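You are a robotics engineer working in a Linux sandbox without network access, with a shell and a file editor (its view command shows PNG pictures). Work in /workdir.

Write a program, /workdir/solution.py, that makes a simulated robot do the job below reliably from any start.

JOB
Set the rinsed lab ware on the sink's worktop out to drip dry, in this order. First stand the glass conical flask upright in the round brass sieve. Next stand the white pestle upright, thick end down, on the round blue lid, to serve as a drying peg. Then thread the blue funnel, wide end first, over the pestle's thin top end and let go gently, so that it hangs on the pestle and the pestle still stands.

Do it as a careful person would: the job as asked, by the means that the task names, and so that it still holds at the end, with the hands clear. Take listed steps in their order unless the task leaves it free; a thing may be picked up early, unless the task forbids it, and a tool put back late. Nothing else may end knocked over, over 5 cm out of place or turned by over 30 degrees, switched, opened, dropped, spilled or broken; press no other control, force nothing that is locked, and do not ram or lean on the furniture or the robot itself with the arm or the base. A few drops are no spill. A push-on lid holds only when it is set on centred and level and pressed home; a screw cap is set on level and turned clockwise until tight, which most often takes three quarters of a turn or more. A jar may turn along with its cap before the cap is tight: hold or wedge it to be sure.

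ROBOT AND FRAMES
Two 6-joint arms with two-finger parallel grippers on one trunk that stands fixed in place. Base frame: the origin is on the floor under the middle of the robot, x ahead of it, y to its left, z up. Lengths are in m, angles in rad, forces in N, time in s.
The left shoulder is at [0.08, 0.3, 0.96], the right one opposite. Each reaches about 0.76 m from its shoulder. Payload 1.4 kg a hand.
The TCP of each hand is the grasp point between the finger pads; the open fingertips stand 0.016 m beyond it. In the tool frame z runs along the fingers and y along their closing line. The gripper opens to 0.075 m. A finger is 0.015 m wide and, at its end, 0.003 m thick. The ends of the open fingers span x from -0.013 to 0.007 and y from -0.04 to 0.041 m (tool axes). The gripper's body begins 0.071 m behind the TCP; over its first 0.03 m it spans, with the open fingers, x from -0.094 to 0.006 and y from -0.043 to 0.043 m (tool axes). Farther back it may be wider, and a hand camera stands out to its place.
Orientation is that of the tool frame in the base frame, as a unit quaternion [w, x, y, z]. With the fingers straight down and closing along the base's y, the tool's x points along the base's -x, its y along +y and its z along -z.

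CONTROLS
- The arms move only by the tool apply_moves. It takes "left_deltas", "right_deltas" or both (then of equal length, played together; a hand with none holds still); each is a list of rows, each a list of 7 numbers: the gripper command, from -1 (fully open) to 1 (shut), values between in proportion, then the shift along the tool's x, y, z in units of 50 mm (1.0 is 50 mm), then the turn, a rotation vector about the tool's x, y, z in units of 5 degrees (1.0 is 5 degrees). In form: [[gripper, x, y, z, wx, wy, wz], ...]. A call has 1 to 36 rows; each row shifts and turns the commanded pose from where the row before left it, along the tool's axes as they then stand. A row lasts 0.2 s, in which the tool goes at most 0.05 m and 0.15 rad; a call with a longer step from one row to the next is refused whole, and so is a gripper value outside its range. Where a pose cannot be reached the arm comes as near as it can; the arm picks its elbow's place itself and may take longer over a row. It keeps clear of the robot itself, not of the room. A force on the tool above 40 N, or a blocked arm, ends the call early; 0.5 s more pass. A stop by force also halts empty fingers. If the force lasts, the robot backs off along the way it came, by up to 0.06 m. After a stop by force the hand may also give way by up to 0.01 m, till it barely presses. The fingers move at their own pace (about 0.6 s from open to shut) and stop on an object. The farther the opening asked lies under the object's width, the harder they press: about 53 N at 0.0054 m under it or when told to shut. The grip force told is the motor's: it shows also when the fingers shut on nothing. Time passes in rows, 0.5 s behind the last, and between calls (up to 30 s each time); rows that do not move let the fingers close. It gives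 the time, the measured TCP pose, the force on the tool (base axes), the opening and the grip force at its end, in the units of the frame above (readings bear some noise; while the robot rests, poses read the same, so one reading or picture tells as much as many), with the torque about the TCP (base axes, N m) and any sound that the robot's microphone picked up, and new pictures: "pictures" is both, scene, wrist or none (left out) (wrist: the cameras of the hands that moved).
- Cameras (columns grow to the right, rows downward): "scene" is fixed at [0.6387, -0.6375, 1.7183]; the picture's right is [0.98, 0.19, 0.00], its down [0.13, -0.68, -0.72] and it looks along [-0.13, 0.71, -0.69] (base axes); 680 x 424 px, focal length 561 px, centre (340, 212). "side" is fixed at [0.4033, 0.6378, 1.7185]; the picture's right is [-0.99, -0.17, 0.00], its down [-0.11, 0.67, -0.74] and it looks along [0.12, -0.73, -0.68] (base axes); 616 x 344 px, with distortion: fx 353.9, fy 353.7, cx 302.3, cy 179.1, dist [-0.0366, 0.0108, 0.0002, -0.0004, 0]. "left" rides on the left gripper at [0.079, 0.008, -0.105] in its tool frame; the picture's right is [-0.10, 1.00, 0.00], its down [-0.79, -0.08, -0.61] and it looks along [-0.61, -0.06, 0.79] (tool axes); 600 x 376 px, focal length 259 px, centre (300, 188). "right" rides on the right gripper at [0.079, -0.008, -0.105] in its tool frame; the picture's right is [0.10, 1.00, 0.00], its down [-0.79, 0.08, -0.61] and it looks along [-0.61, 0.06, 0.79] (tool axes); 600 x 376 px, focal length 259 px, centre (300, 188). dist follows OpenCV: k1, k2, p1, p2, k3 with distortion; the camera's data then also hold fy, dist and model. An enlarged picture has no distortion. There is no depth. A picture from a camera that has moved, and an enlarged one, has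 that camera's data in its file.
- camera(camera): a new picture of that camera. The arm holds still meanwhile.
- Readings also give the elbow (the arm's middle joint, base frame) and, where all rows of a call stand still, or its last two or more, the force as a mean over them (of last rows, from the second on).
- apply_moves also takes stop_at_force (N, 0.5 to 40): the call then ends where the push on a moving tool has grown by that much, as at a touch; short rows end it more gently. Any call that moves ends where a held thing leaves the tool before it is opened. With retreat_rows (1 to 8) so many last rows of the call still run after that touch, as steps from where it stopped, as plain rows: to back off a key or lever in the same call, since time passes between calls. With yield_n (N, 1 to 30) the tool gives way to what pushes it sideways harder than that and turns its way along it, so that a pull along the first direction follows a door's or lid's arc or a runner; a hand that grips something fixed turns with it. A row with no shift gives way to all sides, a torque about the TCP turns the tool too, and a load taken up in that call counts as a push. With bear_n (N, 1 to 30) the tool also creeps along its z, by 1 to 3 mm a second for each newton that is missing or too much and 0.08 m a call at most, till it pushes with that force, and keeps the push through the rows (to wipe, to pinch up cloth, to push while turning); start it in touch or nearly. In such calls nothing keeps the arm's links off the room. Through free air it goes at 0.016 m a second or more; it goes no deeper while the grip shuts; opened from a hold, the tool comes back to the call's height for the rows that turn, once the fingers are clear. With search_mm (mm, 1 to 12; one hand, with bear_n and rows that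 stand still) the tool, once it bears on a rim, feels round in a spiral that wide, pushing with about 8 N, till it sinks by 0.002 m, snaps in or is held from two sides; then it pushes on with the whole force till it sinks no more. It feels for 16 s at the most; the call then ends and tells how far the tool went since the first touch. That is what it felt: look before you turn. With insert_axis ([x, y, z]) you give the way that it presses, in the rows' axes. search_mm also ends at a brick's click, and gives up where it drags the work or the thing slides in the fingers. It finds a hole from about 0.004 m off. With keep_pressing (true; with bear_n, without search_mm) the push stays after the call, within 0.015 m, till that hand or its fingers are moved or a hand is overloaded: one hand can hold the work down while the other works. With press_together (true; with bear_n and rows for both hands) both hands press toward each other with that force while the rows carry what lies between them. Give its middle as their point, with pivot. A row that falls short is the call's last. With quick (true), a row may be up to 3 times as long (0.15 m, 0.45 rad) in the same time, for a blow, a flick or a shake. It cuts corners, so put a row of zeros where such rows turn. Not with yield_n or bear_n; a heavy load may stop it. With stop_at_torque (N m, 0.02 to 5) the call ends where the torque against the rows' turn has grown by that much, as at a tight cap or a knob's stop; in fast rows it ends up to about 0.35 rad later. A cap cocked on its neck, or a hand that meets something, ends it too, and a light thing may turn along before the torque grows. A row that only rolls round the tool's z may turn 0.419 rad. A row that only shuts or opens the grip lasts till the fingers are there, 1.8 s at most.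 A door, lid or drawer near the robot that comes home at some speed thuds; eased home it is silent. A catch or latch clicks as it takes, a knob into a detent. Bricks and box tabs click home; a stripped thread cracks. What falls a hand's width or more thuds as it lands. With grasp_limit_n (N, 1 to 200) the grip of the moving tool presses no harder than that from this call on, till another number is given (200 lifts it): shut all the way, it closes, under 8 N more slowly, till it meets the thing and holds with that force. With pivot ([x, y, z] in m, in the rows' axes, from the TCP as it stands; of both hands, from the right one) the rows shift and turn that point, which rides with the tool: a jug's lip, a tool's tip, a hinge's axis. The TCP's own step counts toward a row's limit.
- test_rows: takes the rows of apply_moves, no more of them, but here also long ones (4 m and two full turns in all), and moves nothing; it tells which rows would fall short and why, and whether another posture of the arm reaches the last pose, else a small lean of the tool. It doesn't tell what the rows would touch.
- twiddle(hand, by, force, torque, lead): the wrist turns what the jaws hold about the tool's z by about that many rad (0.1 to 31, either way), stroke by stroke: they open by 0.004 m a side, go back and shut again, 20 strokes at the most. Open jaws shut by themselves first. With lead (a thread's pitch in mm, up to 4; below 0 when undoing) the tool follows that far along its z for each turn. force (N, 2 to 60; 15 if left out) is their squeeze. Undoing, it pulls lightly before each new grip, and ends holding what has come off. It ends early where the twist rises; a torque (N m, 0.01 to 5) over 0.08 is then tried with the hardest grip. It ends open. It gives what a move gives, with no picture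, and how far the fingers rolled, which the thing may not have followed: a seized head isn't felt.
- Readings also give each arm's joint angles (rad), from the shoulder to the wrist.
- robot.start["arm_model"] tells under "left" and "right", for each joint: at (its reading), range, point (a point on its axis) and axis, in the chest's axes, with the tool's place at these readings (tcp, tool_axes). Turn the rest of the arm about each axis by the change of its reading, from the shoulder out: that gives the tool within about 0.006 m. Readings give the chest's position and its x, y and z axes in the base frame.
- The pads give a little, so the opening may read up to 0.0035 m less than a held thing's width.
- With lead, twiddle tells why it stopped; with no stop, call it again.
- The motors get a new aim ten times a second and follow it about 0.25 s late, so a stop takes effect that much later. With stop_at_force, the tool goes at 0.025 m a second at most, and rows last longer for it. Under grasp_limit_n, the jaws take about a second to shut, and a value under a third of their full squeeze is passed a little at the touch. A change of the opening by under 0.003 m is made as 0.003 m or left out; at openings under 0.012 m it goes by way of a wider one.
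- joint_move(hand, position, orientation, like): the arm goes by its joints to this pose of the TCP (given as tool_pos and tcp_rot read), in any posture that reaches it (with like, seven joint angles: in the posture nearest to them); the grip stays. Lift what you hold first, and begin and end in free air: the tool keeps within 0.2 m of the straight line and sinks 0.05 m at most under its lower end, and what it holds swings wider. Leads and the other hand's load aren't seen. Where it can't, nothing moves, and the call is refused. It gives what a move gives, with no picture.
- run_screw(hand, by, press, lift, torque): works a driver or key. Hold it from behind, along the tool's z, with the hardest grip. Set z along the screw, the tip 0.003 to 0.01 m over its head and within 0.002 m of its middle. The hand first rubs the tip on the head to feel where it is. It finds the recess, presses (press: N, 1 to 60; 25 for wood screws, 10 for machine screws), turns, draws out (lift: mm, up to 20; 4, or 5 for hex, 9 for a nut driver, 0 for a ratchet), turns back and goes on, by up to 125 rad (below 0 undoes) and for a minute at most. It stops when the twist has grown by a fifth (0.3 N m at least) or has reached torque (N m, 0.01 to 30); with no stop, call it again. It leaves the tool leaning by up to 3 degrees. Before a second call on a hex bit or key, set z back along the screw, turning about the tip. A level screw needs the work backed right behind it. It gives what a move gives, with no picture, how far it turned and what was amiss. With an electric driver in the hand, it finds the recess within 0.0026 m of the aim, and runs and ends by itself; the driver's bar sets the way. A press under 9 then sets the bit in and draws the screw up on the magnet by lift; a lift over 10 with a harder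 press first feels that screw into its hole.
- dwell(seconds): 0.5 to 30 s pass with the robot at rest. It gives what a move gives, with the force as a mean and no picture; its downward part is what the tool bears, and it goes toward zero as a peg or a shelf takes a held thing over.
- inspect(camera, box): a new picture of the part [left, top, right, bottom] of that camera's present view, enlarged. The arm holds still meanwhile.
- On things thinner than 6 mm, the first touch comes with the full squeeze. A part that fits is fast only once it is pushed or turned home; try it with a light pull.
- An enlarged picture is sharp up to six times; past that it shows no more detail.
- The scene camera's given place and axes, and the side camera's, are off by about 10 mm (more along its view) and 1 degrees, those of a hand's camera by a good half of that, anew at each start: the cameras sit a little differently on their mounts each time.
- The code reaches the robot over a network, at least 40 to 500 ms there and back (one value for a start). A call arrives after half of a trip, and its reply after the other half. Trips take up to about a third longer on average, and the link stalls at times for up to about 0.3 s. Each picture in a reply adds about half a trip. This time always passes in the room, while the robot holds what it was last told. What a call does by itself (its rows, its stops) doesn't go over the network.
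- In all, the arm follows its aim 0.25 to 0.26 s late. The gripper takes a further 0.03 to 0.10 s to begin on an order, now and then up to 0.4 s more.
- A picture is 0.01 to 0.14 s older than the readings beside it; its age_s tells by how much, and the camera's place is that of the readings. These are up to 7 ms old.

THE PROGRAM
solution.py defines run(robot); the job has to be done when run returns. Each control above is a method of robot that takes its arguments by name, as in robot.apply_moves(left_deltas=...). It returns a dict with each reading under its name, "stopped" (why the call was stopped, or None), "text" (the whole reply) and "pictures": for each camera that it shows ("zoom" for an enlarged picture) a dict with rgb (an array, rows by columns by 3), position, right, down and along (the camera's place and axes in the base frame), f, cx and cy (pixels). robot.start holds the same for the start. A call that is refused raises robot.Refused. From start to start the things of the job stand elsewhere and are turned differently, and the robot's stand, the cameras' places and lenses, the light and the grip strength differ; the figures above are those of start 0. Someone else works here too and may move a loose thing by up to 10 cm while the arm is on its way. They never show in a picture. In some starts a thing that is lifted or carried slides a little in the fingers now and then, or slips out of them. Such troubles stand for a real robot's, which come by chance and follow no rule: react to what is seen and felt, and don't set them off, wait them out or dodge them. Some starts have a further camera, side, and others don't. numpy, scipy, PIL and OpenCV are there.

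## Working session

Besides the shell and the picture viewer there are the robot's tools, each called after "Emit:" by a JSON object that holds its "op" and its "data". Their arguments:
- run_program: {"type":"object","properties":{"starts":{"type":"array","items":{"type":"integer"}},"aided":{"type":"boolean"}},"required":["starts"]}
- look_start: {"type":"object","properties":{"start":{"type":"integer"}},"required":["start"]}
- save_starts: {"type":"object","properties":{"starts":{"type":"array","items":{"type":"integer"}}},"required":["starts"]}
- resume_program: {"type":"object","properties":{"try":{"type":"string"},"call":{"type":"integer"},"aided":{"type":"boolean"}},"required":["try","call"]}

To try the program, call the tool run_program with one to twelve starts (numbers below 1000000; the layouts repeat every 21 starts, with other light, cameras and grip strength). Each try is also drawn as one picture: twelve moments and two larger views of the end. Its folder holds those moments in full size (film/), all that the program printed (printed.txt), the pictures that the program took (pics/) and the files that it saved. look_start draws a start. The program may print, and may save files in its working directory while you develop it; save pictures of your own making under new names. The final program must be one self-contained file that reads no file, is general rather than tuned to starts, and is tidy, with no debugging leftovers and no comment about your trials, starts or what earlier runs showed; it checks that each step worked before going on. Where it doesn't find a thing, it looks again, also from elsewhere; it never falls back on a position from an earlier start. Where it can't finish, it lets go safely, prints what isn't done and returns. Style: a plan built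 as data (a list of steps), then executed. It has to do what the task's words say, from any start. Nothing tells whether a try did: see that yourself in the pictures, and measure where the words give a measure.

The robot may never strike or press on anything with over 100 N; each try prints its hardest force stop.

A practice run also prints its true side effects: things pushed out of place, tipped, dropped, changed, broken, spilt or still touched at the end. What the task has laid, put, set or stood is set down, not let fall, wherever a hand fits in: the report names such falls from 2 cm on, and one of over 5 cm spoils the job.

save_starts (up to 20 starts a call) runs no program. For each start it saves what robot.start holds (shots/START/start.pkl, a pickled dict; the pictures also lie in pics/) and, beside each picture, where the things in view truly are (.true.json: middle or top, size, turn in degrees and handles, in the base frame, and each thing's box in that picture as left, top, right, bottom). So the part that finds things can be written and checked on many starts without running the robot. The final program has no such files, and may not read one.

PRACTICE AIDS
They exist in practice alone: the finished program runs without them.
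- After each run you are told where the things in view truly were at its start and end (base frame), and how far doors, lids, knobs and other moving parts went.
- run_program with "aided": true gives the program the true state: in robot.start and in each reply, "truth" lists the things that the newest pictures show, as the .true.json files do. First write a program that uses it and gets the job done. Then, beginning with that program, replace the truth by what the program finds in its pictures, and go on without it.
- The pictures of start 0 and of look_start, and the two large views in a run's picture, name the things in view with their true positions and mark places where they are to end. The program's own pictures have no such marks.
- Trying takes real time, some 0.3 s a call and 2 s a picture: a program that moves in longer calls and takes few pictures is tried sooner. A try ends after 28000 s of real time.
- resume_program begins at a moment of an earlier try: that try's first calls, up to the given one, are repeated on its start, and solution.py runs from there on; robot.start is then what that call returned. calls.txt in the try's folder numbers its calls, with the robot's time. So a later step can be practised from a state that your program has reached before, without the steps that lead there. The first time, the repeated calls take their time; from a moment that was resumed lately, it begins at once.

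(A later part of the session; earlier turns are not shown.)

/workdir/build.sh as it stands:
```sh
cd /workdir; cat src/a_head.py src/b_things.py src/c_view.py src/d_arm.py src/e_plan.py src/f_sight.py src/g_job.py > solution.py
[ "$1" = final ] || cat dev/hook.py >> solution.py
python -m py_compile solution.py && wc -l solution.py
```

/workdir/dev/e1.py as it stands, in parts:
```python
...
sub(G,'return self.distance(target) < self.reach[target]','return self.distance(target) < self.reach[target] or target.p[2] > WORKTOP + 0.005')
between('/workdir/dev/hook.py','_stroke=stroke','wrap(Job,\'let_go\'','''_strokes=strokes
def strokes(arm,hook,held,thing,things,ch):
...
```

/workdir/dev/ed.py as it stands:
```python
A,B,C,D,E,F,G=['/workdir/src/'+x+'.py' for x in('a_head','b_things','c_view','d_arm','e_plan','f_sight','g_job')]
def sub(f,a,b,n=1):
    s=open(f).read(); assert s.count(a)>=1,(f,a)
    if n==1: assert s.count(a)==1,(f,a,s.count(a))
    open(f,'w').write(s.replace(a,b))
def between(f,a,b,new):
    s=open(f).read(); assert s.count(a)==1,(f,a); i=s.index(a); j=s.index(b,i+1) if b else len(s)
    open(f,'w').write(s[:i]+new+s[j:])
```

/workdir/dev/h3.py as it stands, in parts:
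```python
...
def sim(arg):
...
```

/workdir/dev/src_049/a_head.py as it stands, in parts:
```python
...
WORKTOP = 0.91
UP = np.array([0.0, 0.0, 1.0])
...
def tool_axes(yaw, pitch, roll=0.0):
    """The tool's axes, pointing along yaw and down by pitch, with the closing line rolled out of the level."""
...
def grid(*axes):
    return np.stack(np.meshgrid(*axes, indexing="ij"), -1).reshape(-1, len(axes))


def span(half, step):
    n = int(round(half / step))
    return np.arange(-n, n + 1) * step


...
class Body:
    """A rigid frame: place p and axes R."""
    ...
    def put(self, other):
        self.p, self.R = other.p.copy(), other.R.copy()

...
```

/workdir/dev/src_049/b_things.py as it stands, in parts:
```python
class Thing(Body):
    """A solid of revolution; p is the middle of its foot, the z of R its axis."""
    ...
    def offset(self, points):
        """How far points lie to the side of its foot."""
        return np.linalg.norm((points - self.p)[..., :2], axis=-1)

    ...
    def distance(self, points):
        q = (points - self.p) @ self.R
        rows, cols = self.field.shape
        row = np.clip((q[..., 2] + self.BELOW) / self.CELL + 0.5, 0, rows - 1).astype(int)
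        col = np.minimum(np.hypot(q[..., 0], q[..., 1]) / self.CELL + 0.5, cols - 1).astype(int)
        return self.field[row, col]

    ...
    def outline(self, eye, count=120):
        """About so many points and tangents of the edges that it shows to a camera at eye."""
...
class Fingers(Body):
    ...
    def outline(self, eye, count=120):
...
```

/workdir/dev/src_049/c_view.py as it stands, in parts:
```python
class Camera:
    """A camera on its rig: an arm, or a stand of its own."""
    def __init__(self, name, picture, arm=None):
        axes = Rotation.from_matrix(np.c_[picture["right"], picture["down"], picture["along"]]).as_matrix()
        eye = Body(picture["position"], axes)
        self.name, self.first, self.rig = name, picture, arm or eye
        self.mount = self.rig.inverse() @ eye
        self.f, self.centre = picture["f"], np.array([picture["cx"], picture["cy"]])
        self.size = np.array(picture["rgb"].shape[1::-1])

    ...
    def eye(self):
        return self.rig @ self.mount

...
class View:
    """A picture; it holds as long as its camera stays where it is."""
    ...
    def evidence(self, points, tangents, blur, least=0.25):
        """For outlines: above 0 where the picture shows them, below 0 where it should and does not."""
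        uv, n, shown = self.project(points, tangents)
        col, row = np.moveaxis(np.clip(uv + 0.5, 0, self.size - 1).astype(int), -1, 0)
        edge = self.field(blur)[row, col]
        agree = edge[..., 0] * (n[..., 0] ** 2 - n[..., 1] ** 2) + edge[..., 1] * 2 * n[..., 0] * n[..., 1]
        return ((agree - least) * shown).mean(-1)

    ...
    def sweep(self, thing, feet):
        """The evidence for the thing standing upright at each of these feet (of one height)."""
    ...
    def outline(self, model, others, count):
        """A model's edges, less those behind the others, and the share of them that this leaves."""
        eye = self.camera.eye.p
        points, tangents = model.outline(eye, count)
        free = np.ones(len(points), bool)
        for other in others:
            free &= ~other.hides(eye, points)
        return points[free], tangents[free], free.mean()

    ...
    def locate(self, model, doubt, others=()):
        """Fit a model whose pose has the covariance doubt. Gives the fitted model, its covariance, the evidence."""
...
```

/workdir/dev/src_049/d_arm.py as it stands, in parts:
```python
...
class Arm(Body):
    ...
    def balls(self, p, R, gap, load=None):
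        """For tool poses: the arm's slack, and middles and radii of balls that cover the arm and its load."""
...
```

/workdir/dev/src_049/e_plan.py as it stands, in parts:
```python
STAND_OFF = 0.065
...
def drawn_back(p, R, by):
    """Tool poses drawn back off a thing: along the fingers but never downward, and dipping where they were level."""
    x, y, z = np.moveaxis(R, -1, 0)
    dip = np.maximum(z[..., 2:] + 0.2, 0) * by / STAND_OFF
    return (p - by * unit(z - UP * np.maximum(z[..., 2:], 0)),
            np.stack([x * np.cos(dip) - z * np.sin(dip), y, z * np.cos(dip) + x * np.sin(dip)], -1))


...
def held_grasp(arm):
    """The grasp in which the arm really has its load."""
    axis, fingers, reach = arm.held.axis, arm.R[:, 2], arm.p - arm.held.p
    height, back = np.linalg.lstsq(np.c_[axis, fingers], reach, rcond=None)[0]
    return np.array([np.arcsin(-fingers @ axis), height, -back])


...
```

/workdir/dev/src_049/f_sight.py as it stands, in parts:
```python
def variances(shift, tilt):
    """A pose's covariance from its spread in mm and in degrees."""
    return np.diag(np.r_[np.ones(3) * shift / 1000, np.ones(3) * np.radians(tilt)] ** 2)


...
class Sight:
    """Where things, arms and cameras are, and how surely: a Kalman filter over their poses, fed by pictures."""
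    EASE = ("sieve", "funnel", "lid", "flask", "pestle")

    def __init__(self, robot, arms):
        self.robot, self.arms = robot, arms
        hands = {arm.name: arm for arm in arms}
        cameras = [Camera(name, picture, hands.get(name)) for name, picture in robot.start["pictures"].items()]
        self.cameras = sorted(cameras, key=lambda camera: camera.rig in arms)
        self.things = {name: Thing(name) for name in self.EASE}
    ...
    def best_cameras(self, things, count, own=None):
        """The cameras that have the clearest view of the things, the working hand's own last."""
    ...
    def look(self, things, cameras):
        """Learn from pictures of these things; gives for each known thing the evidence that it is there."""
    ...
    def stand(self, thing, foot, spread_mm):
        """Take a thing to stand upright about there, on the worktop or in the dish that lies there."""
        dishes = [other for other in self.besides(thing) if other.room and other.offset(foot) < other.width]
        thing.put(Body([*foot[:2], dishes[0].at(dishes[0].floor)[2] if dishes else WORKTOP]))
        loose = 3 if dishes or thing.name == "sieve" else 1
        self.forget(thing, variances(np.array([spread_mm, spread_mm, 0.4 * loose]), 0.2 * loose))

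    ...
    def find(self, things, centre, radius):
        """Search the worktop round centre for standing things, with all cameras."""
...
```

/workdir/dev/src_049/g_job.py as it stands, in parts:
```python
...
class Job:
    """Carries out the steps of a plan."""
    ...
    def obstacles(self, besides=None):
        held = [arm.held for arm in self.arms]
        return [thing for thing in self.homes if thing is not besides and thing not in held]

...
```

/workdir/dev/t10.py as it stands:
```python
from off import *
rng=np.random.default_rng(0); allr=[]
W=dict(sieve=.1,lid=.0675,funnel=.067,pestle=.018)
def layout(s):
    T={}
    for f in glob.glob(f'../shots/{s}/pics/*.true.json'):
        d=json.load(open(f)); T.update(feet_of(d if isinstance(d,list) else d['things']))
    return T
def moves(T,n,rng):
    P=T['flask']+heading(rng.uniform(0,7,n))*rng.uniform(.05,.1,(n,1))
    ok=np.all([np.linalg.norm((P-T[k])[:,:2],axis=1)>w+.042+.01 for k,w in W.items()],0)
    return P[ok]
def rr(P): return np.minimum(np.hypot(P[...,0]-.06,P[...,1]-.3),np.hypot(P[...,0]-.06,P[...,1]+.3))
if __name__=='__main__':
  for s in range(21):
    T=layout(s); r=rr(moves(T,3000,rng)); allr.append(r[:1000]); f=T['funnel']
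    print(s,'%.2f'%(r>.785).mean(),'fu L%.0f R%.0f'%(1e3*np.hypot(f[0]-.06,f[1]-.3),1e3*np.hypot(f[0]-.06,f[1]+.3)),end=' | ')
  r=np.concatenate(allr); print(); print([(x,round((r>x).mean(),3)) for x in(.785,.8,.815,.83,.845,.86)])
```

View /workdir/runs/050_start148/film.png

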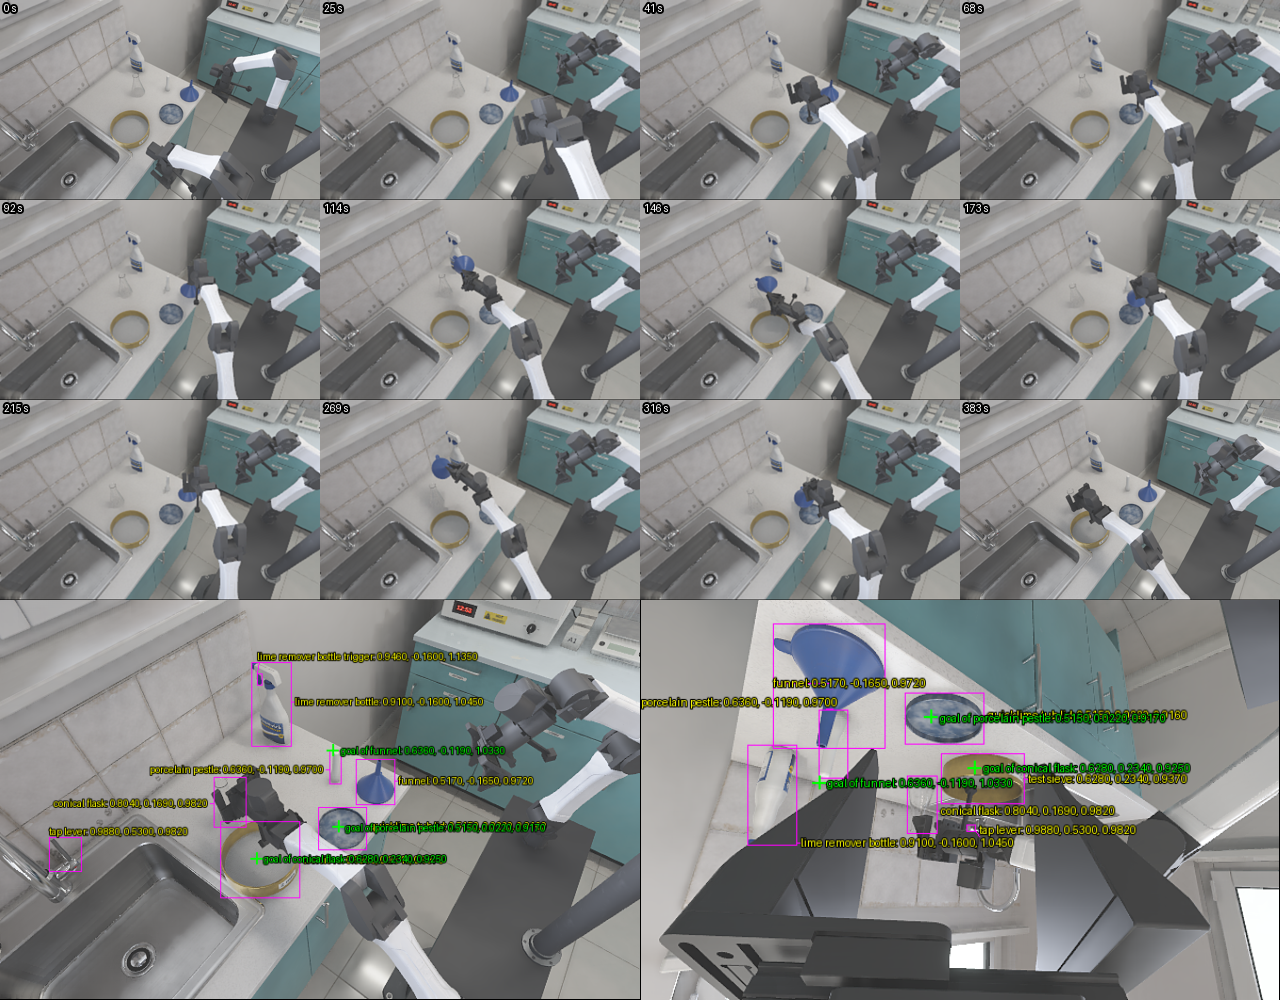

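```bash
cd /workdir/dev; export OMP_NUM_THREADS=1; python - <<'E'
import json
d=json.load(open('../runs/050_start148/pics/319_zoom.json')); print({k:d[k] for k in d if k in('position','camera','name')})
E
cat > t37.py <<'E'
from off import *
import warnings; warnings.simplefilter('error')
d=json.load(open('../runs/050_start148/pics/319_zoom.json')); pic=dict(d,rgb=cv2.imread('../runs/050_start148/pics/319_zoom.png')[...,::-1])
cam=Camera('left',pic); v=View(cam,pic); s=Thing('sieve',(.628,.234,.912))
for dz in (0,-.005,-.01,-.015,-.02):
    cam.rig.p[2]=d['position'][2]+dz
    print(dz,'eye off axis %.3f height %.3f'%(s.offset(cam.eye.p),cam.eye.p[2]-.912),len(s.outline(cam.eye.p,60)[0]),end=' ')
    try: print(v.locate(s,variances(2,1))[2], np.isfinite(v.sweep(Thing('funnel'),grid(cam.eye.p[0]+span(.1,.004),cam.eye.p[1]+span(.1,.004),[WORKTOP]))).all())
    except Exception as e: print('ERR',repr(e))
E
python t37.py; cat > /tmp/e.py <<'E'
import sys; sys.path.insert(0,'/workdir/dev')
from ed import *
sub(C,"return points[free], tangents[free], free.mean()","return points[free], tangents[free], free.sum() / max(len(free), 1)")
sub(C,"return ((agree - least) * shown).mean(-1)","return ((agree - least) * shown).sum(-1) / max(shown.shape[-1], 1)")
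E
python /tmp/e.py; echo fixed; python t37.py
```

```text
fixedTraceback (most recent call last):
  File "<stdin>", line 2, in <module>
FileNotFoundError: [Errno 2] No such file or directory: '../runs/050_start148/pics/319_zoom.json'
Traceback (most recent call last):
  File "/workdir/dev/t37.py", line 3, in <module>
    d=json.load(open('../runs/050_start148/pics/319_zoom.json')); pic=dict(d,rgb=cv2.imread('../runs/050_start148/pics/319_zoom.png')[...,::-1])
                ~~~~^^^^^^^^^^^^^^^^^^^^^^^^^^^^^^^^^^^^^^^^^^^
FileNotFoundError: [Errno 2] No such file or directory: '../runs/050_start148/pics/319_zoom.json'
Traceback (most recent call last):
  File "/workdir/dev/t37.py", line 3, in <module>
    d=json.load(open('../runs/050_start148/pics/319_zoom.json')); pic=dict(d,rgb=cv2.imread('../runs/050_start148/pics/319_zoom.png')[...,::-1])
                ~~~~^^^^^^^^^^^^^^^^^^^^^^^^^^^^^^^^^^^^^^^^^^^
FileNotFoundError: [Errno 2] No such file or directory: '../runs/050_start148/pics/319_zoom.json'
```

```bash
cd /workdir/dev; export OMP_NUM_THREADS=1; ls ../runs/050_start148/pics | tail -n 6; n=$(ls ../runs/050_start148/pics | tail -n 1 | cut -d. -f1); cat ../runs/050_start148/pics/$n.json | cut -c1-600; sed -i "s/319_zoom/$n/g" t37.py; echo; echo before; SRC=/workdir/dev/src_049 python t37.py; echo after; python t37.py
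```

```text
354_zoom.json
354_zoom.png
357_zoom.json
357_zoom.png
358_zoom.json
358_zoom.png
{"position": [0.6545, 0.1895, 0.97], "right": [0.137, 0.9905, -0.0054], "down": [-0.5087, 0.0751, 0.8576], "along": [0.85, -0.1148, 0.5142], "f": 406.3, "cx": 312.6, "cy": 295.3, "age_s": 0.028}

before
0 eye off axis 0.052 height 0.058 42 ERR RuntimeWarning('Mean of empty slice.')
-0.005 eye off axis 0.052 height 0.053 42 ERR RuntimeWarning('Mean of empty slice.')
-0.01 eye off axis 0.052 height 0.048 0 ERR RuntimeWarning('Mean of empty slice.')
-0.015 eye off axis 0.052 height 0.043 0 ERR RuntimeWarning('Mean of empty slice.')
-0.02 eye off axis 0.052 height 0.038 0 ERR RuntimeWarning('Mean of empty slice.')
after
0 eye off axis 0.052 height 0.058 42 0.0 True
-0.005 eye off axis 0.052 height 0.053 42 0.0 True
-0.01 eye off axis 0.052 height 0.048 0 0.0 True
-0.015 eye off axis 0.052 height 0.043 0 0.0 True
-0.02 eye off axis 0.052 height 0.038 0 0.0 TrueException ignored in: <_io.FileIO name='../runs/050_start148/pics/358_zoom.json' mode='rb' closefd=True>
Traceback (most recent call last):
  File "/workdir/dev/t37.py", line 3, in <module>
    d=json.load(open('../runs/050_start148/pics/358_zoom.json')); pic=dict(d,rgb=cv2.imread('../runs/050_start148/pics/358_zoom.png')[...,::-1])
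ResourceWarning: unclosed file <_io.TextIOWrapper name='../runs/050_start148/pics/358_zoom.json' mode='r' encoding='UTF-8'>
Exception ignored in: <_io.FileIO name='../runs/050_start148/pics/358_zoom.json' mode='rb' closefd=True>
Traceback (most recent call last):
  File "/workdir/dev/t37.py", line 3, in <module>
    d=json.load(open('../runs/050_start148/pics/358_zoom.json')); pic=dict(d,rgb=cv2.imread('../runs/050_start148/pics/358_zoom.png')[...,::-1])
ResourceWarning: unclosed file <_io.TextIOWrapper name='../runs/050_start148/pics/358_zoom.json' mode='r' encoding='UTF-8'>
```

```bash
cd /workdir/dev; export OMP_NUM_THREADS=1; cat > t38.py <<'E'
from t10 import *
import warnings,traceback; warnings.simplefilter('error',RuntimeWarning)
st=pickle.load(open('../shots/1/start.pkl','rb')); T=layout(1); rng=np.random.default_rng(3)
class R(Fake):
    def inspect(s,camera,box):
        p=st['pictures'][camera]; l,t,r,b=box; h,w=p['rgb'].shape[:2]
        assert 0<=l<r<=w and 0<=t<b<=h,box
        k=w/(r-l); im=cv2.resize(p['rgb'][t:b,l:r],(w,int((b-t)*k)))
        return dict(pictures=dict(zoom=dict(rgb=im,f=p['f']*k,cx=(p['cx']-l)*k,cy=(p['cy']-t)*k)))
t0=time.time(); n=0; errs={}
while time.time()-t0<300:
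    J=Job(R(st)); S=J.sight
    for k,t in J.things.items(): S.stand(t,T[k],3); J.homes[t]=t.p.copy(); S.known.append(t)
    a=J.arms[rng.integers(2)]; cam=[c for c in S.cameras if c.rig is a][0]; t=list(J.things.values())[rng.integers(5)]
    mode=rng.integers(4); eye=t.p+[*rng.normal(size=2)*t.width*(mode>0)*.6,rng.uniform(-.01,.16)]
    a.put(Body(a.p,tool_axes(rng.uniform(-1,1),rng.uniform(-.4,1.5),rng.normal()*.3))); a.p=a.p+eye-cam.eye.p; a.read=a.sighted=Body(a.p,a.R)
    n+=1
    try:
        f=[list(J.things.values())[rng.integers(5)]]
        S.look(f,S.best_cameras(f,1,a)); S.best_cameras(f,4)
        if n%6==0: S.known.remove(t); S.find([t],t.p*[1,1,0]+WORKTOP*UP,.13)
        assert np.isfinite(S.doubt).all()
    except Exception as e:
        errs.setdefault(traceback.format_exc()[-700:],[]).append((t.name,mode))
print(n,'cases',len(errs),'kinds of error')
for k,v in errs.items(): print(len(v),v[:5]); print(k)
E
python t38.py
```

```text
648 cases 0 kinds of error
```

```bash
cd /workdir; sh build.sh final; awk 'length>120' solution.py; grep -nE "truth|open\(|DEV|pickle" solution.py; cp solution.py dev/final_051.py; cp -r src dev/src_051
```

```text
1403 solution.py
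```

Emit:
{"op": "run_program", "data": {"starts": [148]}}

```text
start 148: the program ran to its end; ended at 274 s after 264 calls; force stops 0; side effects: none; picture: runs/051_start148/film.png
truly, at the start (base frame, m): conical flask middle [0.773, 0.002, 0.982], turned -46.0 degrees; test sieve middle [0.628, 0.234, 0.937], turned -96.0 degrees; porcelain pestle middle [0.636, -0.119, 0.97], turned 56.0 degrees; quicklime tub lid middle [0.515, 0.021, 0.916], turned 174.0 degrees; funnel middle [0.508, -0.172, 0.972], turned -73.0 degrees
truly, at the end (base frame, m): conical flask middle [0.599, 0.237, 0.994], turned -30.0 degrees; test sieve middle [0.628, 0.234, 0.937], turned -96.0 degrees; porcelain pestle middle [0.515, 0.022, 0.974], turned 105.0 degrees; quicklime tub lid middle [0.515, 0.021, 0.916], turned 174.0 degrees; funnel middle [0.521, 0.014, 1.026], turned -55.0 degrees
truly, parts that move: lime remover bottle trigger turns from 0 (shut) to 20 (open) degrees: -0 at the start, -0 to -0 on the way, -0 at the end
```

Emit:
{"op": "run_program", "data": {"starts": [176,177,178,179,180,181,182,183,184,185,186,187]}}

```text
start 176: the program ran to its end; ended at 280 s after 317 calls; force stops 0; side effects: none; picture: runs/052_start176/film.png
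truly, at the start (base frame, m): conical flask middle [0.656, 0.071, 0.982], turned -82.0 degrees; test sieve middle [0.512, 0.25, 0.935], turned -180.0 degrees; porcelain pestle middle [0.662, -0.141, 0.97], turned -52.0 degrees; quicklime tub lid middle [0.512, 0.07, 0.916], turned -180.0 degrees; funnel middle [0.518, -0.147, 0.972], turned 88.0 degrees
truly, at the end (base frame, m): conical flask middle [0.515, 0.25, 0.992], turned -88.0 degrees; test sieve middle [0.512, 0.25, 0.935], turned -180.0 degrees; porcelain pestle middle [0.512, 0.072, 0.974], turned -46.0 degrees; quicklime tub lid middle [0.513, 0.07, 0.916], turned -180.0 degrees; funnel middle [0.509, 0.081, 1.026], turned 111.0 degrees
truly, parts that move: lime remover bottle trigger turns from 0 (shut) to 20 (open) degrees: -0 at the start, -0 to -0 on the way, -0 at the end
the flask hangs by its very top: taking it anew

start 177: the program ran to its end; ended at 348 s after 374 calls; force stops 0; side effects: none; picture: runs/052_start177/film.png
truly, at the start (base frame, m): conical flask middle [0.789, -0.137, 0.982], turned -117.0 degrees; test sieve middle [0.757, 0.141, 0.935], turned -53.0 degrees; porcelain pestle middle [0.646, -0.233, 0.97], turned -64.0 degrees; quicklime tub lid middle [0.606, -0.002, 0.916], turned 135.0 degrees; funnel middle [0.464, -0.084, 0.972], turned -59.0 degrees; lime remover bottle middle [0.748, -0.398, 1.045], turned 135.0 degrees
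truly, at the end (base frame, m): conical flask middle [0.744, 0.145, 0.992], turned -52.0 degrees; test sieve middle [0.757, 0.141, 0.935], turned -53.0 degrees; porcelain pestle middle [0.605, -0.002, 0.974], turned -17.0 degrees; quicklime tub lid middle [0.606, -0.002, 0.916], turned 135.0 degrees; funnel middle [0.61, -0.011, 1.026], turned -60.0 degrees
truly, parts that move: lime remover bottle trigger turns from 0 (shut) to 20 (open) degrees: -0 at the start, -0 to -0 on the way, -0 at the end
the flask has moved

start 178: the program ran to its end; ended at 211 s after 253 calls; force stops 0; side effects: none; picture: runs/052_start178/film.png
truly, at the start (base frame, m): conical flask middle [0.831, 0.216, 0.982], turned 99.0 degrees; test sieve middle [0.721, 0.396, 0.937], turned 135.0 degrees; porcelain pestle middle [0.747, 0.096, 0.97], turned 139.0 degrees; quicklime tub lid middle [0.561, 0.25, 0.916], turned -128.0 degrees; funnel middle [0.512, 0.034, 0.972], turned 123.0 degrees; lime remover bottle middle [0.736, -0.128, 1.045], turned 135.0 degrees; cupboard door middle [0.493, 0.3, 0.515], turned to 0.0 degrees (shut 0.0, open 94.0)
truly, at the end (base frame, m): conical flask middle [0.69, 0.392, 0.994], turned 114.0 degrees; test sieve middle [0.721, 0.396, 0.937], turned 135.0 degrees; porcelain pestle middle [0.562, 0.248, 0.974], turned 150.0 degrees; quicklime tub lid middle [0.562, 0.25, 0.916], turned -128.0 degrees; funnel middle [0.554, 0.253, 1.025], turned 149.0 degrees
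truly, parts that move: cupboard door turns from 0 (shut) to 94 (open) degrees: 0 at the start, 0 to 0 on the way, 0 at the end; lime remover bottle trigger turns from 0 (shut) to 20 (open) degrees: -0 at the start, -0 to -0 on the way, -0 at the end; tap lever turns from 0 (shut) to 40 (open) degrees: -0 at the start, -0 to -0 on the way, -0 at the end; tap spout turns from 0 (shut) to 60 (open) degrees: 0 at the start, 0 to 0 on the way, 0 at the end

start 179: the program ran to its end; ended at 226 s after 279 calls; force stops 0; side effects: none; picture: runs/052_start179/film.png
truly, at the start (base frame, m): conical flask middle [0.706, -0.014, 0.982], turned 3.0 degrees; test sieve middle [0.545, 0.2, 0.935], turned -180.0 degrees; porcelain pestle middle [0.75, -0.097, 0.97], turned -176.0 degrees; quicklime tub lid middle [0.526, -0.024, 0.916], turned 95.0 degrees; funnel middle [0.635, -0.193, 0.972], turned -98.0 degrees
truly, at the end (base frame, m): conical flask middle [0.534, 0.189, 0.992], turned 25.0 degrees; test sieve middle [0.545, 0.2, 0.935], turned -180.0 degrees; porcelain pestle middle [0.528, -0.024, 0.974], turned -141.0 degrees; quicklime tub lid middle [0.527, -0.023, 0.916], turned 95.0 degrees; funnel middle [0.53, -0.034, 1.026], turned -79.0 degrees
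truly, parts that move: lime remover bottle trigger turns from 0 (shut) to 20 (open) degrees: -0 at the start, -0 to -0 on the way, -0 at the end

start 180: the program ran to its end; ended at 394 s after 333 calls; force stops 0; side effects: none; picture: runs/052_start180/film.png
truly, at the start (base frame, m): conical flask middle [0.828, -0.218, 0.982], turned 117.0 degrees; test sieve middle [0.76, 0.094, 0.935], turned 89.0 degrees; porcelain pestle middle [0.599, -0.257, 0.97], turned -158.0 degrees; quicklime tub lid middle [0.541, -0.05, 0.916], turned -33.0 degrees; funnel middle [0.467, -0.197, 0.972], turned 135.0 degrees
truly, at the end (base frame, m): conical flask middle [0.746, 0.1, 0.992], turned 137.0 degrees; test sieve middle [0.76, 0.094, 0.935], turned 89.0 degrees; porcelain pestle middle [0.542, -0.05, 0.974], turned -155.0 degrees; quicklime tub lid middle [0.541, -0.05, 0.916], turned -33.0 degrees; funnel middle [0.534, -0.045, 1.025], turned 151.0 degrees
truly, parts that move: lime remover bottle trigger turns from 0 (shut) to 20 (open) degrees: -0 at the start, -0 to -0 on the way, -0 at the end

start 181: the program ran to its end; ended at 284 s after 274 calls; force stops 0; side effects: none; picture: runs/052_start181/film.png
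truly, at the start (base frame, m): conical flask middle [0.775, 0.184, 0.982], turned -162.0 degrees; test sieve middle [0.716, 0.486, 0.935], turned 135.0 degrees; porcelain pestle middle [0.618, 0.106, 0.97], turned -143.0 degrees; quicklime tub lid middle [0.602, 0.319, 0.916], turned -143.0 degrees; funnel middle [0.44, 0.248, 0.972], turned -125.0 degrees
truly, at the end (base frame, m): conical flask middle [0.704, 0.48, 0.992], turned -142.0 degrees; test sieve middle [0.716, 0.486, 0.935], turned 135.0 degrees; porcelain pestle middle [0.603, 0.318, 0.974], turned -129.0 degrees; quicklime tub lid middle [0.602, 0.319, 0.916], turned -143.0 degrees; funnel middle [0.598, 0.309, 1.026], turned -116.0 degrees
truly, parts that move: lime remover bottle trigger turns from 0 (shut) to 20 (open) degrees: -0 at the start, -0 to -0 on the way, -0 at the end

start 182: the program ran to its end; ended at 252 s after 255 calls; force stops 0; side effects: none; picture: runs/052_start182/film.png
truly, at the start (base frame, m): conical flask middle [0.61, 0.085, 0.982], turned 22.0 degrees; test sieve middle [0.702, 0.377, 0.935], turned 12.0 degrees; porcelain pestle middle [0.542, -0.017, 0.97], turned 153.0 degrees; quicklime tub lid middle [0.521, 0.234, 0.916], turned 34.0 degrees; funnel middle [0.41, 0.099, 0.972], turned 135.0 degrees; lime remover bottle middle [0.672, -0.191, 1.045], turned 135.0 degrees; lime remover bottle trigger middle [0.698, -0.217, 1.135], turned to -0.0 degrees (shut 0.0, open 20.0); cupboard door middle [0.493, 0.3, 0.515], turned to 0.0 degrees (shut 0.0, open 94.0)
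truly, at the end (base frame, m): conical flask middle [0.702, 0.377, 0.992], turned 50.0 degrees; test sieve middle [0.702, 0.377, 0.935], turned 12.0 degrees; porcelain pestle middle [0.522, 0.235, 0.974], turned 159.0 degrees; quicklime tub lid middle [0.522, 0.234, 0.916], turned 34.0 degrees; funnel middle [0.513, 0.239, 1.025], turned 158.0 degrees
truly, parts that move: lime remover bottle trigger turns from 0 (shut) to 20 (open) degrees: -0 at the start, -0 to -0 on the way, -0 at the end; cupboard door turns from 0 (shut) to 94 (open) degrees: 0 at the start, 0 to 0 on the way, 0 at the end

start 183: the program ran to its end; ended at 207 s after 260 calls; force stops 0; side effects: none; picture: runs/052_start183/film.png
truly, at the start (base frame, m): conical flask middle [0.647, 0.163, 0.982], turned -48.0 degrees; test sieve middle [0.709, 0.413, 0.937], turned -135.0 degrees; porcelain pestle middle [0.631, 0.04, 0.97], turned 48.0 degrees; quicklime tub lid middle [0.525, 0.281, 0.916], turned 135.0 degrees; funnel middle [0.452, 0.065, 0.972], turned -93.0 degrees; lime remover bottle middle [0.666, -0.115, 1.045], turned 135.0 degrees; cupboard door middle [0.493, 0.3, 0.515], turned to 0.0 degrees (shut 0.0, open 94.0); lime remover bottle trigger middle [0.692, -0.141, 1.135], turned to -0.0 degrees (shut 0.0, open 20.0)
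truly, at the end (base frame, m): conical flask middle [0.708, 0.413, 0.994], turned -30.0 degrees; test sieve middle [0.709, 0.413, 0.937], turned -135.0 degrees; porcelain pestle middle [0.526, 0.282, 0.974], turned 80.0 degrees; quicklime tub lid middle [0.526, 0.281, 0.916], turned 135.0 degrees; funnel middle [0.53, 0.272, 1.026], turned -65.0 degrees; lime remover bottle middle [0.666, -0.115, 1.045], turned 135.0 degrees
truly, parts that move: cupboard door turns from 0 (shut) to 94 (open) degrees: 0 at the start, 0 to 0 on the way, 0 at the end; lime remover bottle trigger turns from 0 (shut) to 20 (open) degrees: -0 at the start, -0 to -0 on the way, -0 at the end

start 184: the program ran to its end; ended at 309 s after 350 calls; force stops 0; side effects: none; picture: runs/052_start184/film.png
truly, at the start (base frame, m): conical flask middle [0.694, 0.032, 0.982], turned -10.0 degrees; test sieve middle [0.519, 0.1, 0.935], turned -180.0 degrees; porcelain pestle middle [0.653, -0.19, 0.97], turned 78.0 degrees; quicklime tub lid middle [0.519, -0.08, 0.916], turned -180.0 degrees; funnel middle [0.503, -0.277, 0.972], turned 20.0 degrees
truly, at the end (base frame, m): conical flask middle [0.52, 0.1, 0.992], turned -12.0 degrees; test sieve middle [0.519, 0.1, 0.935], turned -180.0 degrees; porcelain pestle middle [0.521, -0.078, 0.974], turned 99.0 degrees; quicklime tub lid middle [0.52, -0.079, 0.916], turned 180.0 degrees; funnel middle [0.529, -0.072, 1.026], turned 40.0 degrees
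truly, parts that move: lime remover bottle trigger turns from 0 (shut) to 20 (open) degrees: -0 at the start, -0 to -0 on the way, -0 at the end
the right arm stopped: stopped in row 5 (right hand): the held thing left the tool; the commanded pose is now the measured one
the pestle has slid in the fingers

start 185: the program ran to its end; ended at 245 s after 299 calls; force stops 0; side effects: none; picture: runs/052_start185/film.png
truly, at the start (base frame, m): conical flask middle [0.781, -0.223, 0.982], turned 44.0 degrees; test sieve middle [0.755, 0.053, 0.937], turned 40.0 degrees; porcelain pestle middle [0.554, -0.248, 0.97], turned 54.0 degrees; quicklime tub lid middle [0.586, -0.063, 0.916], turned 135.0 degrees; funnel middle [0.437, -0.172, 0.972], turned -92.0 degrees
truly, at the end (base frame, m): conical flask middle [0.73, 0.04, 0.994], turned 33.0 degrees; test sieve middle [0.755, 0.053, 0.937], turned 40.0 degrees; porcelain pestle middle [0.564, -0.083, 0.974], turned 52.0 degrees; quicklime tub lid middle [0.565, -0.084, 0.916], turned 142.0 degrees; funnel middle [0.565, -0.093, 1.025], turned -85.0 degrees
truly, parts that move: lime remover bottle trigger turns from 0 (shut) to 20 (open) degrees: -0 at the start, -0 to -0 on the way, -0 at the end
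the lid has moved

start 186: the program ran to its end; ended at 263 s after 312 calls; force stops 0; side effects: none; picture: runs/052_start186/film.png
truly, at the start (base frame, m): conical flask middle [0.752, 0.172, 0.982], turned 172.0 degrees; test sieve middle [0.512, 0.207, 0.935], turned -88.0 degrees; porcelain pestle middle [0.747, -0.075, 0.97], turned -135.0 degrees; quicklime tub lid middle [0.539, 0.02, 0.916], turned -180.0 degrees; funnel middle [0.516, -0.155, 0.972], turned 172.0 degrees
truly, at the end (base frame, m): conical flask middle [0.513, 0.209, 0.992], turned 179.0 degrees; test sieve middle [0.512, 0.207, 0.935], turned -88.0 degrees; porcelain pestle middle [0.539, 0.02, 0.974], turned -101.0 degrees; quicklime tub lid middle [0.539, 0.02, 0.916], turned 180.0 degrees; funnel middle [0.53, 0.018, 1.025], turned -169.0 degrees
truly, parts that move: lime remover bottle trigger turns from 0 (shut) to 20 (open) degrees: -0 at the start, -0 to -0 on the way, -0 at the end
the flask has moved
the pestle has slid in the fingers
the pestle hangs by its very top: taking it anew

start 187: the program ran to its end; ended at 519 s after 415 calls; force stops 0; side effects: none; picture: runs/052_start187/film.png
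truly, at the start (base frame, m): conical flask middle [0.784, 0.025, 0.982], turned 75.0 degrees; test sieve middle [0.57, 0.193, 0.937], turned -97.0 degrees; porcelain pestle middle [0.777, -0.129, 0.97], turned -123.0 degrees; quicklime tub lid middle [0.573, -0.03, 0.916], turned -180.0 degrees; funnel middle [0.661, -0.227, 0.972], turned -172.0 degrees
truly, at the end (base frame, m): conical flask middle [0.555, 0.196, 0.994], turned 79.0 degrees; test sieve middle [0.57, 0.193, 0.937], turned -97.0 degrees; porcelain pestle middle [0.574, -0.03, 0.974], turned -98.0 degrees; quicklime tub lid middle [0.573, -0.03, 0.916], turned 180.0 degrees; funnel middle [0.566, -0.036, 1.025], turned -148.0 degrees
truly, parts that move: lime remover bottle trigger turns from 0 (shut) to 20 (open) degrees: -0 at the start, -0 to -0 on the way, -0 at the end
the fingers fall short of the flask
```

View /workdir/runs/052_start185/film.png

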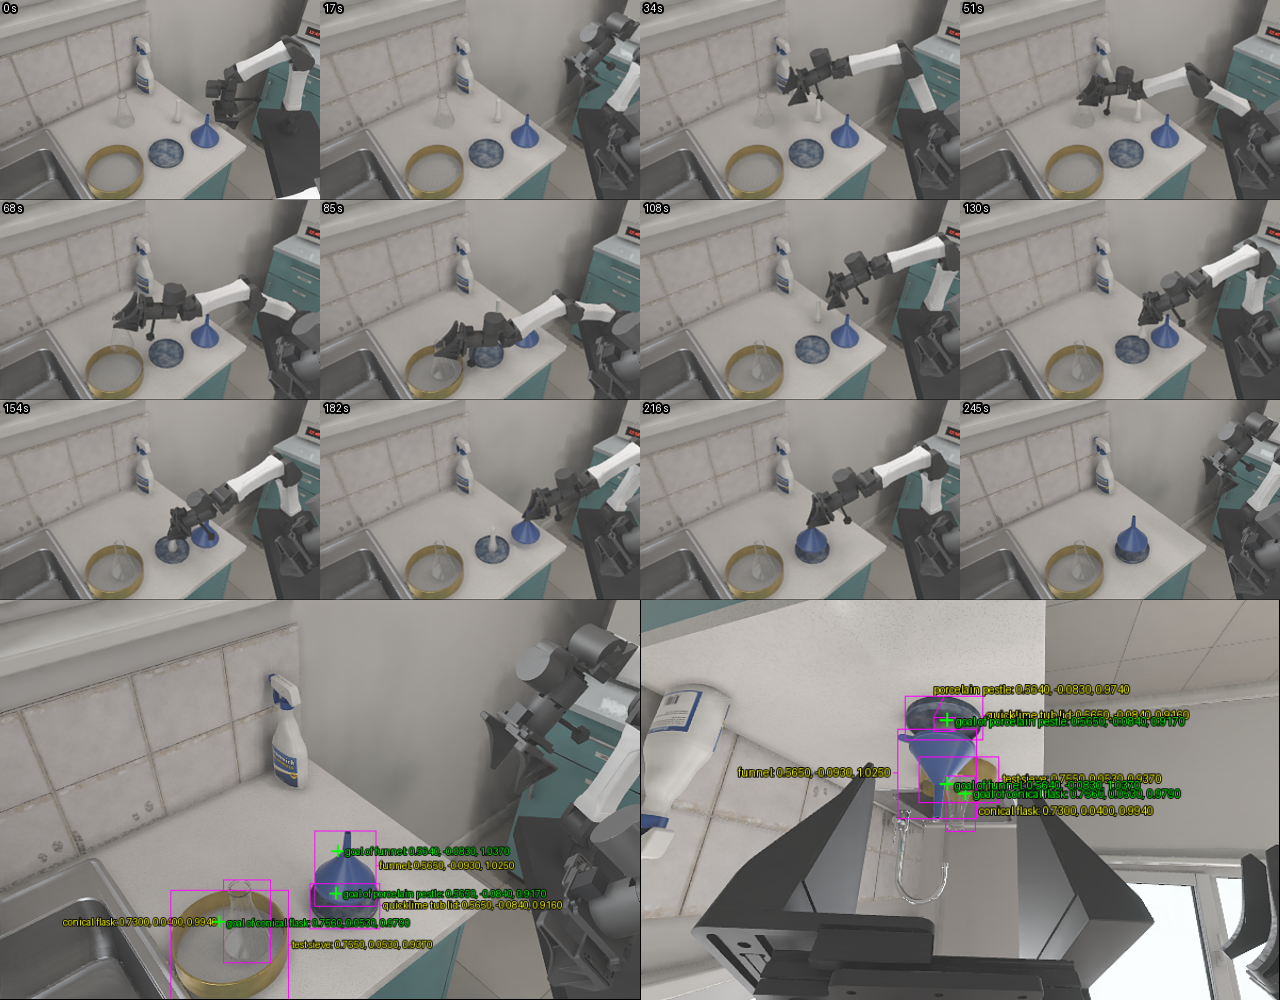

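```bash
cd /workdir; cmp solution.py dev/final_051.py && echo same; cd runs/052_start185; python - <<'E'
import json,glob
for f in sorted(glob.glob('pics/*_zoom.json')):
    d=json.load(open(f)); p=d['position']
    if p[2]<1.1: print(f[5:8],p,end=' | ')
E
echo; awk '{printf "%s:%s:%s ", $1,$2,substr($4,1,1)}' calls.txt | cut -c1-3500
```

```text
same
001 [0.2263, -0.3081, 0.9888] | 002 [0.3179, 0.3084, 0.9904] | 041 [0.4207, -0.2555, 1.0597] | 044 [0.496, -0.2698, 1.0302] | 047 [0.5627, -0.2886, 1.0035] | 053 [0.6166, -0.3102, 0.983] | 058 [0.6651, -0.2894, 0.9587] | 067 [0.7016, -0.2668, 0.9397] | 074 [0.7032, -0.2666, 0.9601] | 079 [0.7062, -0.2678, 0.9859] | 083 [0.6793, -0.1884, 1.0032] | 086 [0.6606, -0.1152, 1.0179] | 090 [0.6562, -0.046, 1.0242] | 095 [0.6383, 0.0061, 1.0258] | 100 [0.6414, 0.0059, 1.0029] | 107 [0.648, 0.0069, 0.951] | 117 [0.6482, 0.0066, 0.9456] | 125 [0.5618, -0.0229, 0.9719] | 136 [0.5386, -0.0778, 1.0113] | 139 [0.4844, -0.1786, 1.073] | 143 [0.4519, -0.2386, 1.0822] | 146 [0.3992, -0.2629, 1.0568] | 152 [0.3774, -0.272, 1.0129] | 158 [0.4053, -0.2693, 0.9925] | 161 [0.4306, -0.2665, 0.9767] | 168 [0.4266, -0.2664, 1.0003] | 171 [0.4213, -0.2585, 1.0063] | 174 [0.395, -0.1931, 1.0161] | 178 [0.4033, -0.1265, 1.0229] | 183 [0.4319, -0.0948, 1.0201] | 187 [0.4412, -0.0986, 1.0067] | 196 [0.4414, -0.0968, 0.9838] | 203 [0.4406, -0.0949, 0.9892] | 213 [0.44, -0.0944, 0.9823] | 220 [0.3921, -0.0953, 1.0205] | 224 [0.3923, -0.0958, 1.0204] | 227 [0.3527, -0.142, 1.0326] | 230 [0.2978, -0.2009, 1.0238] | 235 [0.2678, -0.2276, 0.982] | 241 [0.2996, -0.2173, 0.9717] | 244 [0.3233, -0.206, 0.9598] | 251 [0.3239, -0.2048, 0.9845] | 254 [0.3323, -0.1968, 1.0225] | 257 [0.3504, -0.1837, 1.0881] | 277 [0.4525, -0.1382, 1.0451] | 284 [0.4498, -0.1353, 1.0324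] | 294 [0.4527, -0.1311, 1.026] | 302 [0.446, -0.1378, 1.0319] | 308 [0.4512, -0.1365, 1.0316] | 318 [0.4532, -0.1362, 1.0267] | 325 [0.3956, -0.1605, 1.0511] | 
1:0.1:i 2:0.4:i 3:3.4:a 4:6.1:a 5:8.7:a 6:11.1:a 7:11.2:i 8:11.4:i 9:11.5:i 10:11.7:i 11:13.1:i 12:13.4:i 13:13.7:i 14:13.9:i 15:15.1:i 16:15.4:i 17:15.7:i 18:16.0:i 19:17.4:i 20:17.7:i 21:18.0:i 22:18.3:i 23:20.1:i 24:20.4:i 25:20.7:i 26:20.9:i 27:22.3:i 28:22.6:i 29:22.9:i 30:23.3:i 31:25.9:a 32:26.1:i 33:26.4:i 34:28.5:a 35:28.6:i 36:28.9:i 37:30.9:a 38:31.0:i 39:31.3:i 40:33.2:a 41:33.4:i 42:33.8:i 43:35.6:a 44:35.7:i 45:36.0:i 46:36.2:i 47:36.5:i 48:38.0:a 49:40.0:a 50:40.1:i 51:40.4:i 52:42.5:a 53:43.7:a 54:44.9:a 55:46.1:a 56:47.3:a 57:48.6:a 58:48.7:i 59:49.0:i 60:50.2:a 61:51.5:a 62:54.1:a 63:54.2:i 64:54.5:i 65:54.8:i 66:56.6:a 67:58.8:a 68:59.0:i 69:59.4:i 70:62.1:a 71:62.3:i 72:62.8:i 73:65.2:a 74:65.3:i 75:65.7:i 76:68.0:a 77:68.1:i 78:68.5:i 79:70.6:a 80:70.7:i 81:71.1:i 82:71.5:i 83:71.8:i 84:73.8:a 85:73.9:i 86:74.3:i 87:74.7:i 88:77.3:a 89:78.5:a 90:78.7:i 91:79.0:i 92:79.3:i 93:79.7:i 94:81.0:a 95:82.2:a 96:83.4:a 97:84.6:a 98:85.8:a 99:85.9:i 100:86.2:i 101:86.6:i 102:86.9:i 103:88.0:a 104:89.0:a 105:91.5:a 106:91.6:i 107:92.0:i 108:92.3:i 109:92.5:i 110:92.9:i 111:93.1:i 112:93.4:i 113:93.7:i 114:94.1:i 115:94.3:i 116:96.7:a 117:98.7:a 118:98.8:i 119:99.2:i 120:101.4:a 121:101.5:i 122:101.8:i 123:103.6:a 124:103.8:i 125:104.1:i 126:105.9:a 127:106.0:i 128:106.3:i 129:108.0:a 130:108.2:i 131:108.5:i 132:108.8:i 133:109.1:i 134:110.7:a 135:112.5:a 136:113.7:a 137:113.8:i 138:114.1:i 139:116.0:a 140:116.1:i 141:116.4:i 142:117.8:a 143:119.2:a 144:121.3:a 145:121.5:i 146:121.8:i 147:122.1:i 148:124.3:a 149:124.4:i 150:124.7:i 151:127.0:a 152:127.1:i 153:127.5:i 154:130.0:a 155:130.1:i 156:130.5:i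 157:132.6:a 158:132.7:i 159:133.2:i 160:133.5:i 161:133.8:i 162:135.7:a 163:135.8:i 164:136.3:i 165:136.6:i 166:138.5:a 167:139.8:a 168:141.0:a 169:142.2:a 170:142.3:i 171:142.7:i 172:143.0:i 173:143.4:i 174:145.0:a 175:146.2:a 176:146.4:i 177:146.7:i 178:147.0:i 179:147.3:i 180:148.8:a 181:150.2:a 182:151.4:a 183:152.6:a 184:153.8:a 185:153.9:i 186:154.3:i 187:154.6:i 188:154.9:i 189:156.2:a 190:157.4:a 191:159.6:a 192:159.7:i 193:160.1:i 194:160.3:i 195:160.7:i 196:162.5:a 197:162.6:i 198:162.9:i 199:164.8:a 200:164.9:i 201:165.3:i 202:167.2:a 203:167.3:i 204:167.7:i 205:169.3:a 206:169.4:i 207:169.8:i 208:170.0:i 209:170.3:i 210:171.9:a 211:173.7:a 212:174.9:a 213:175.0:i 214:175.3:i 215:177.2:a 216:177.3:i 217:177.6:i 218:179.0:a 219:179.8:a 220:181.8:a 221:181.9:i 222:182.3:i 223:182.6:i 224:185.3:a 225:185.5:i 226:185.8:i 227:188.0:a 228:188.1:i 229:188.5:i 230:190.7:a 231:190.8:i 232:191.1:i 233:193.3:a 234:193.4:i 235:193.9:i 236:194.2:i 237:194.6:i 238:196.6:a 239:197.8:a 240:198.0:i 241:198.4:i 242:198.8:i 243:201.6:a 244:203.3:a 245:203.4:i 246:203.8:i 247:204.1:i 248:205.8:a 249:207.0:a 250:208.2:a 251:208.3:i 252:208.6:i 253:208.9:i 254:209.2:i 255:210.7:a 256:211.9:a 257:213.1:a 258:214.3:a 259:215.5:a 260:215.7:i 261:216.0:i 262:216.2:i 263:216.6:i 264:218.0:a 265:219.2:a 266:220.4:a 267:221.6:a 268:221.7:i 269:222.1:i 270:222.3:i 271:222.7:i 272:224.1:a 273:225.3:a 274:225.5:i 275:225.8:i 276:226.0:i 277:226.3:i 278:227.8:a 279:229.0:a 280:230.2:a 281:231.4:a 282:232.6:a 283:232.7:i 284:233.0:i 285:233.3:i 286:233.6:i 287:234.8:a 288:236.1:a 289:238.3:a 290:238.4:i 291:238.7:i 292:239.0:i 293:239.3:i 294:241.2:a 295:244.0:a 296:244.1:i 297:244.5:i 298:244.8:i 299:245.2:i 
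```

```bash
cd /workdir/dev; export OMP_NUM_THREADS=1; cat mont.py | head -20; ls ../runs/052_start185/pics | grep png | sed -n '/^11[0-9]/p;/^12[0-9]/p' | tr '\n' ' '; python - <<'E'
import cv2,glob,numpy as np
fs=[f for f in sorted(glob.glob('../runs/052_start185/pics/*_zoom.png')) if 114<=int(f[-12:-9])<=130]
ims=[]
for f in fs[:12]:
    im=cv2.resize(cv2.imread(f),(420,262)); cv2.putText(im,f[-12:-9],(4,20),0,.7,(0,255,255),2); ims.append(im)
while len(ims)%3: ims.append(ims[0]*0)
cv2.imwrite('/tmp/a.png',np.vstack([np.hstack(ims[i:i+3]) for i in range(0,len(ims),3)]))
E
cat > t39.py <<'E'
from h3 import *
import off
if __name__=='__main__':
    lg=Job.let_go
    def let_go(J,a):
        t=a.held; out=[]
        for by in np.linspace(0,STAND_OFF,8):
            p,R=drawn_back(a.p,a.R,by); s,m,r=a.balls(p,R,a.FULL_GAP)
            d={o.name:(o.distance(m)-r).min() for o in J.obstacles(t)}; d['top']=(m[:-12,2]-r[:-12]).min()-WORKTOP
            k=min(d,key=d.get); out.append('%s%.0f'%(k[:2],1e3*d[k]))
        if t.name=='flask': print(cur,t.name,held_grasp(a)*[57,1e3,1e3],*out,file=sys.stderr)
        lg(J,a)
    Job.let_go=let_go
    for cur in range(21): sim((cur,None))
E
python t39.py 2>&1
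```

```text
import sys
from PIL import Image, ImageDraw
def mont(files,out,cols=2,scale=1.0):
    ims=[Image.open(f).convert('RGB') if isinstance(f,str) else Image.fromarray(f) for f in files]
    ims=[i.resize((int(i.width*scale),int(i.height*scale)),Image.LANCZOS) if scale!=1 else i for i in ims]
    w=max(i.width for i in ims);h=max(i.height for i in ims)
    W=Image.new('RGB',(w*cols,h*((len(ims)+cols-1)//cols)))
    for k,i in enumerate(ims):
        if isinstance(files[k],str): ImageDraw.Draw(i).text((3,3),'/'.join(files[k].split('/')[-3::2]),fill=(255,0,0))
        W.paste(i,((k%cols)*w,(k//cols)*h))
    W.save(out)
if __name__=='__main__':
    mont(sys.argv[4:],sys.argv[1],int(sys.argv[2]),float(sys.argv[3]))
114_zoom.png 115_zoom.png 116_zoom.png 117_zoom.png 122_zoom.png 123_zoom.png 124_zoom.png 125_zoom.png 126_zoom.png 127_zoom.png 128_zoom.png 129_zoom.png 0 flask [  7.959 116.      3.333] si30 si41 to43 to46 to48 to50 to53 to55
1 flask [ -7.959 132.      8.667] to20 to26 to31 to36 to42 to48 to54 to61
2 flask [  7.959 116.      3.333] si30 si41 to43 to46 to48 to50 to53 to55
3 flask [ -7.959 132.      8.667] to20 to26 to31 to36 to42 to48 to54 to61
4 flask [ 13.928 132.     -2.   ] pe21 pe24 pe24 pe25 pe27 pe29 pe33 pe38
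4 flask [  0.    132.      3.333] si18 si31 si43 to47 to51 to54 to58 to62
5 flask [ -7.959 132.      8.667] to20 to26 to31 to36 to42 to48 to54 to61
6 flask [ -3.979 132.     -2.   ] li19 li21 li26 li34 li40 li47 li52 li55
7 flask [ 19.897 116.     -2.   ] si33 si41 si49 si59 si67 si76 to84 to87
8 flask [ 19.897 116.     -2.   ] si33 si41 si49 si59 si67 si76 to84 to87
9 flask [  0. 124.  -2.] to18 to21 to25 to28 to32 to35 fu39 fu35
9 flask [  7.959 124.     -2.   ] si25 si36 si47 to53 to55 to58 to60 to63
10 flask [ -7.959 132.      8.667] to20 to26 to31 to36 to42 to48 to54 to61
11 flask [ 13.928 116.     -2.   ] si33 si43 si51 to58 to60 to62 to65 to67
12 flask [  0.    124.     15.583] li13 li17 li19 li19 li20 li23 li29 li35
12 flask [  7.959 116.     -2.   ] si24 si35 to43 to45 to47 to50 to52 to55
13 flask [  7.959 116.     -2.   ] si24 si35 to43 to45 to47 to50 to52 to55
14 flask [ 19.897 116.     -2.   ] si33 si41 si49 si59 si67 si76 to84 to87
15 flask [ 19.897 116.     -2.   ] si33 si41 si49 si59 si67 si76 li81 li83
16 flask [ 19.897 116.     -2.   ] si33 si41 si49 si59 si67 si76 to84 to87
17 flask [ -7.959 132.     -2.   ] li10 li16 li24 li33 li39 li45 li51 li57
18 flask [  7.959 116.      3.333] si30 si41 to43 to46 to48 to50 to53 to55
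19 flask [-11.938 132.      8.667] to13 to19 to25 to31 to38 to45 to52 to60
20 flask [  0.    124.      8.667] si23 to32 li34 li35 li36 li39 li43 li45
```

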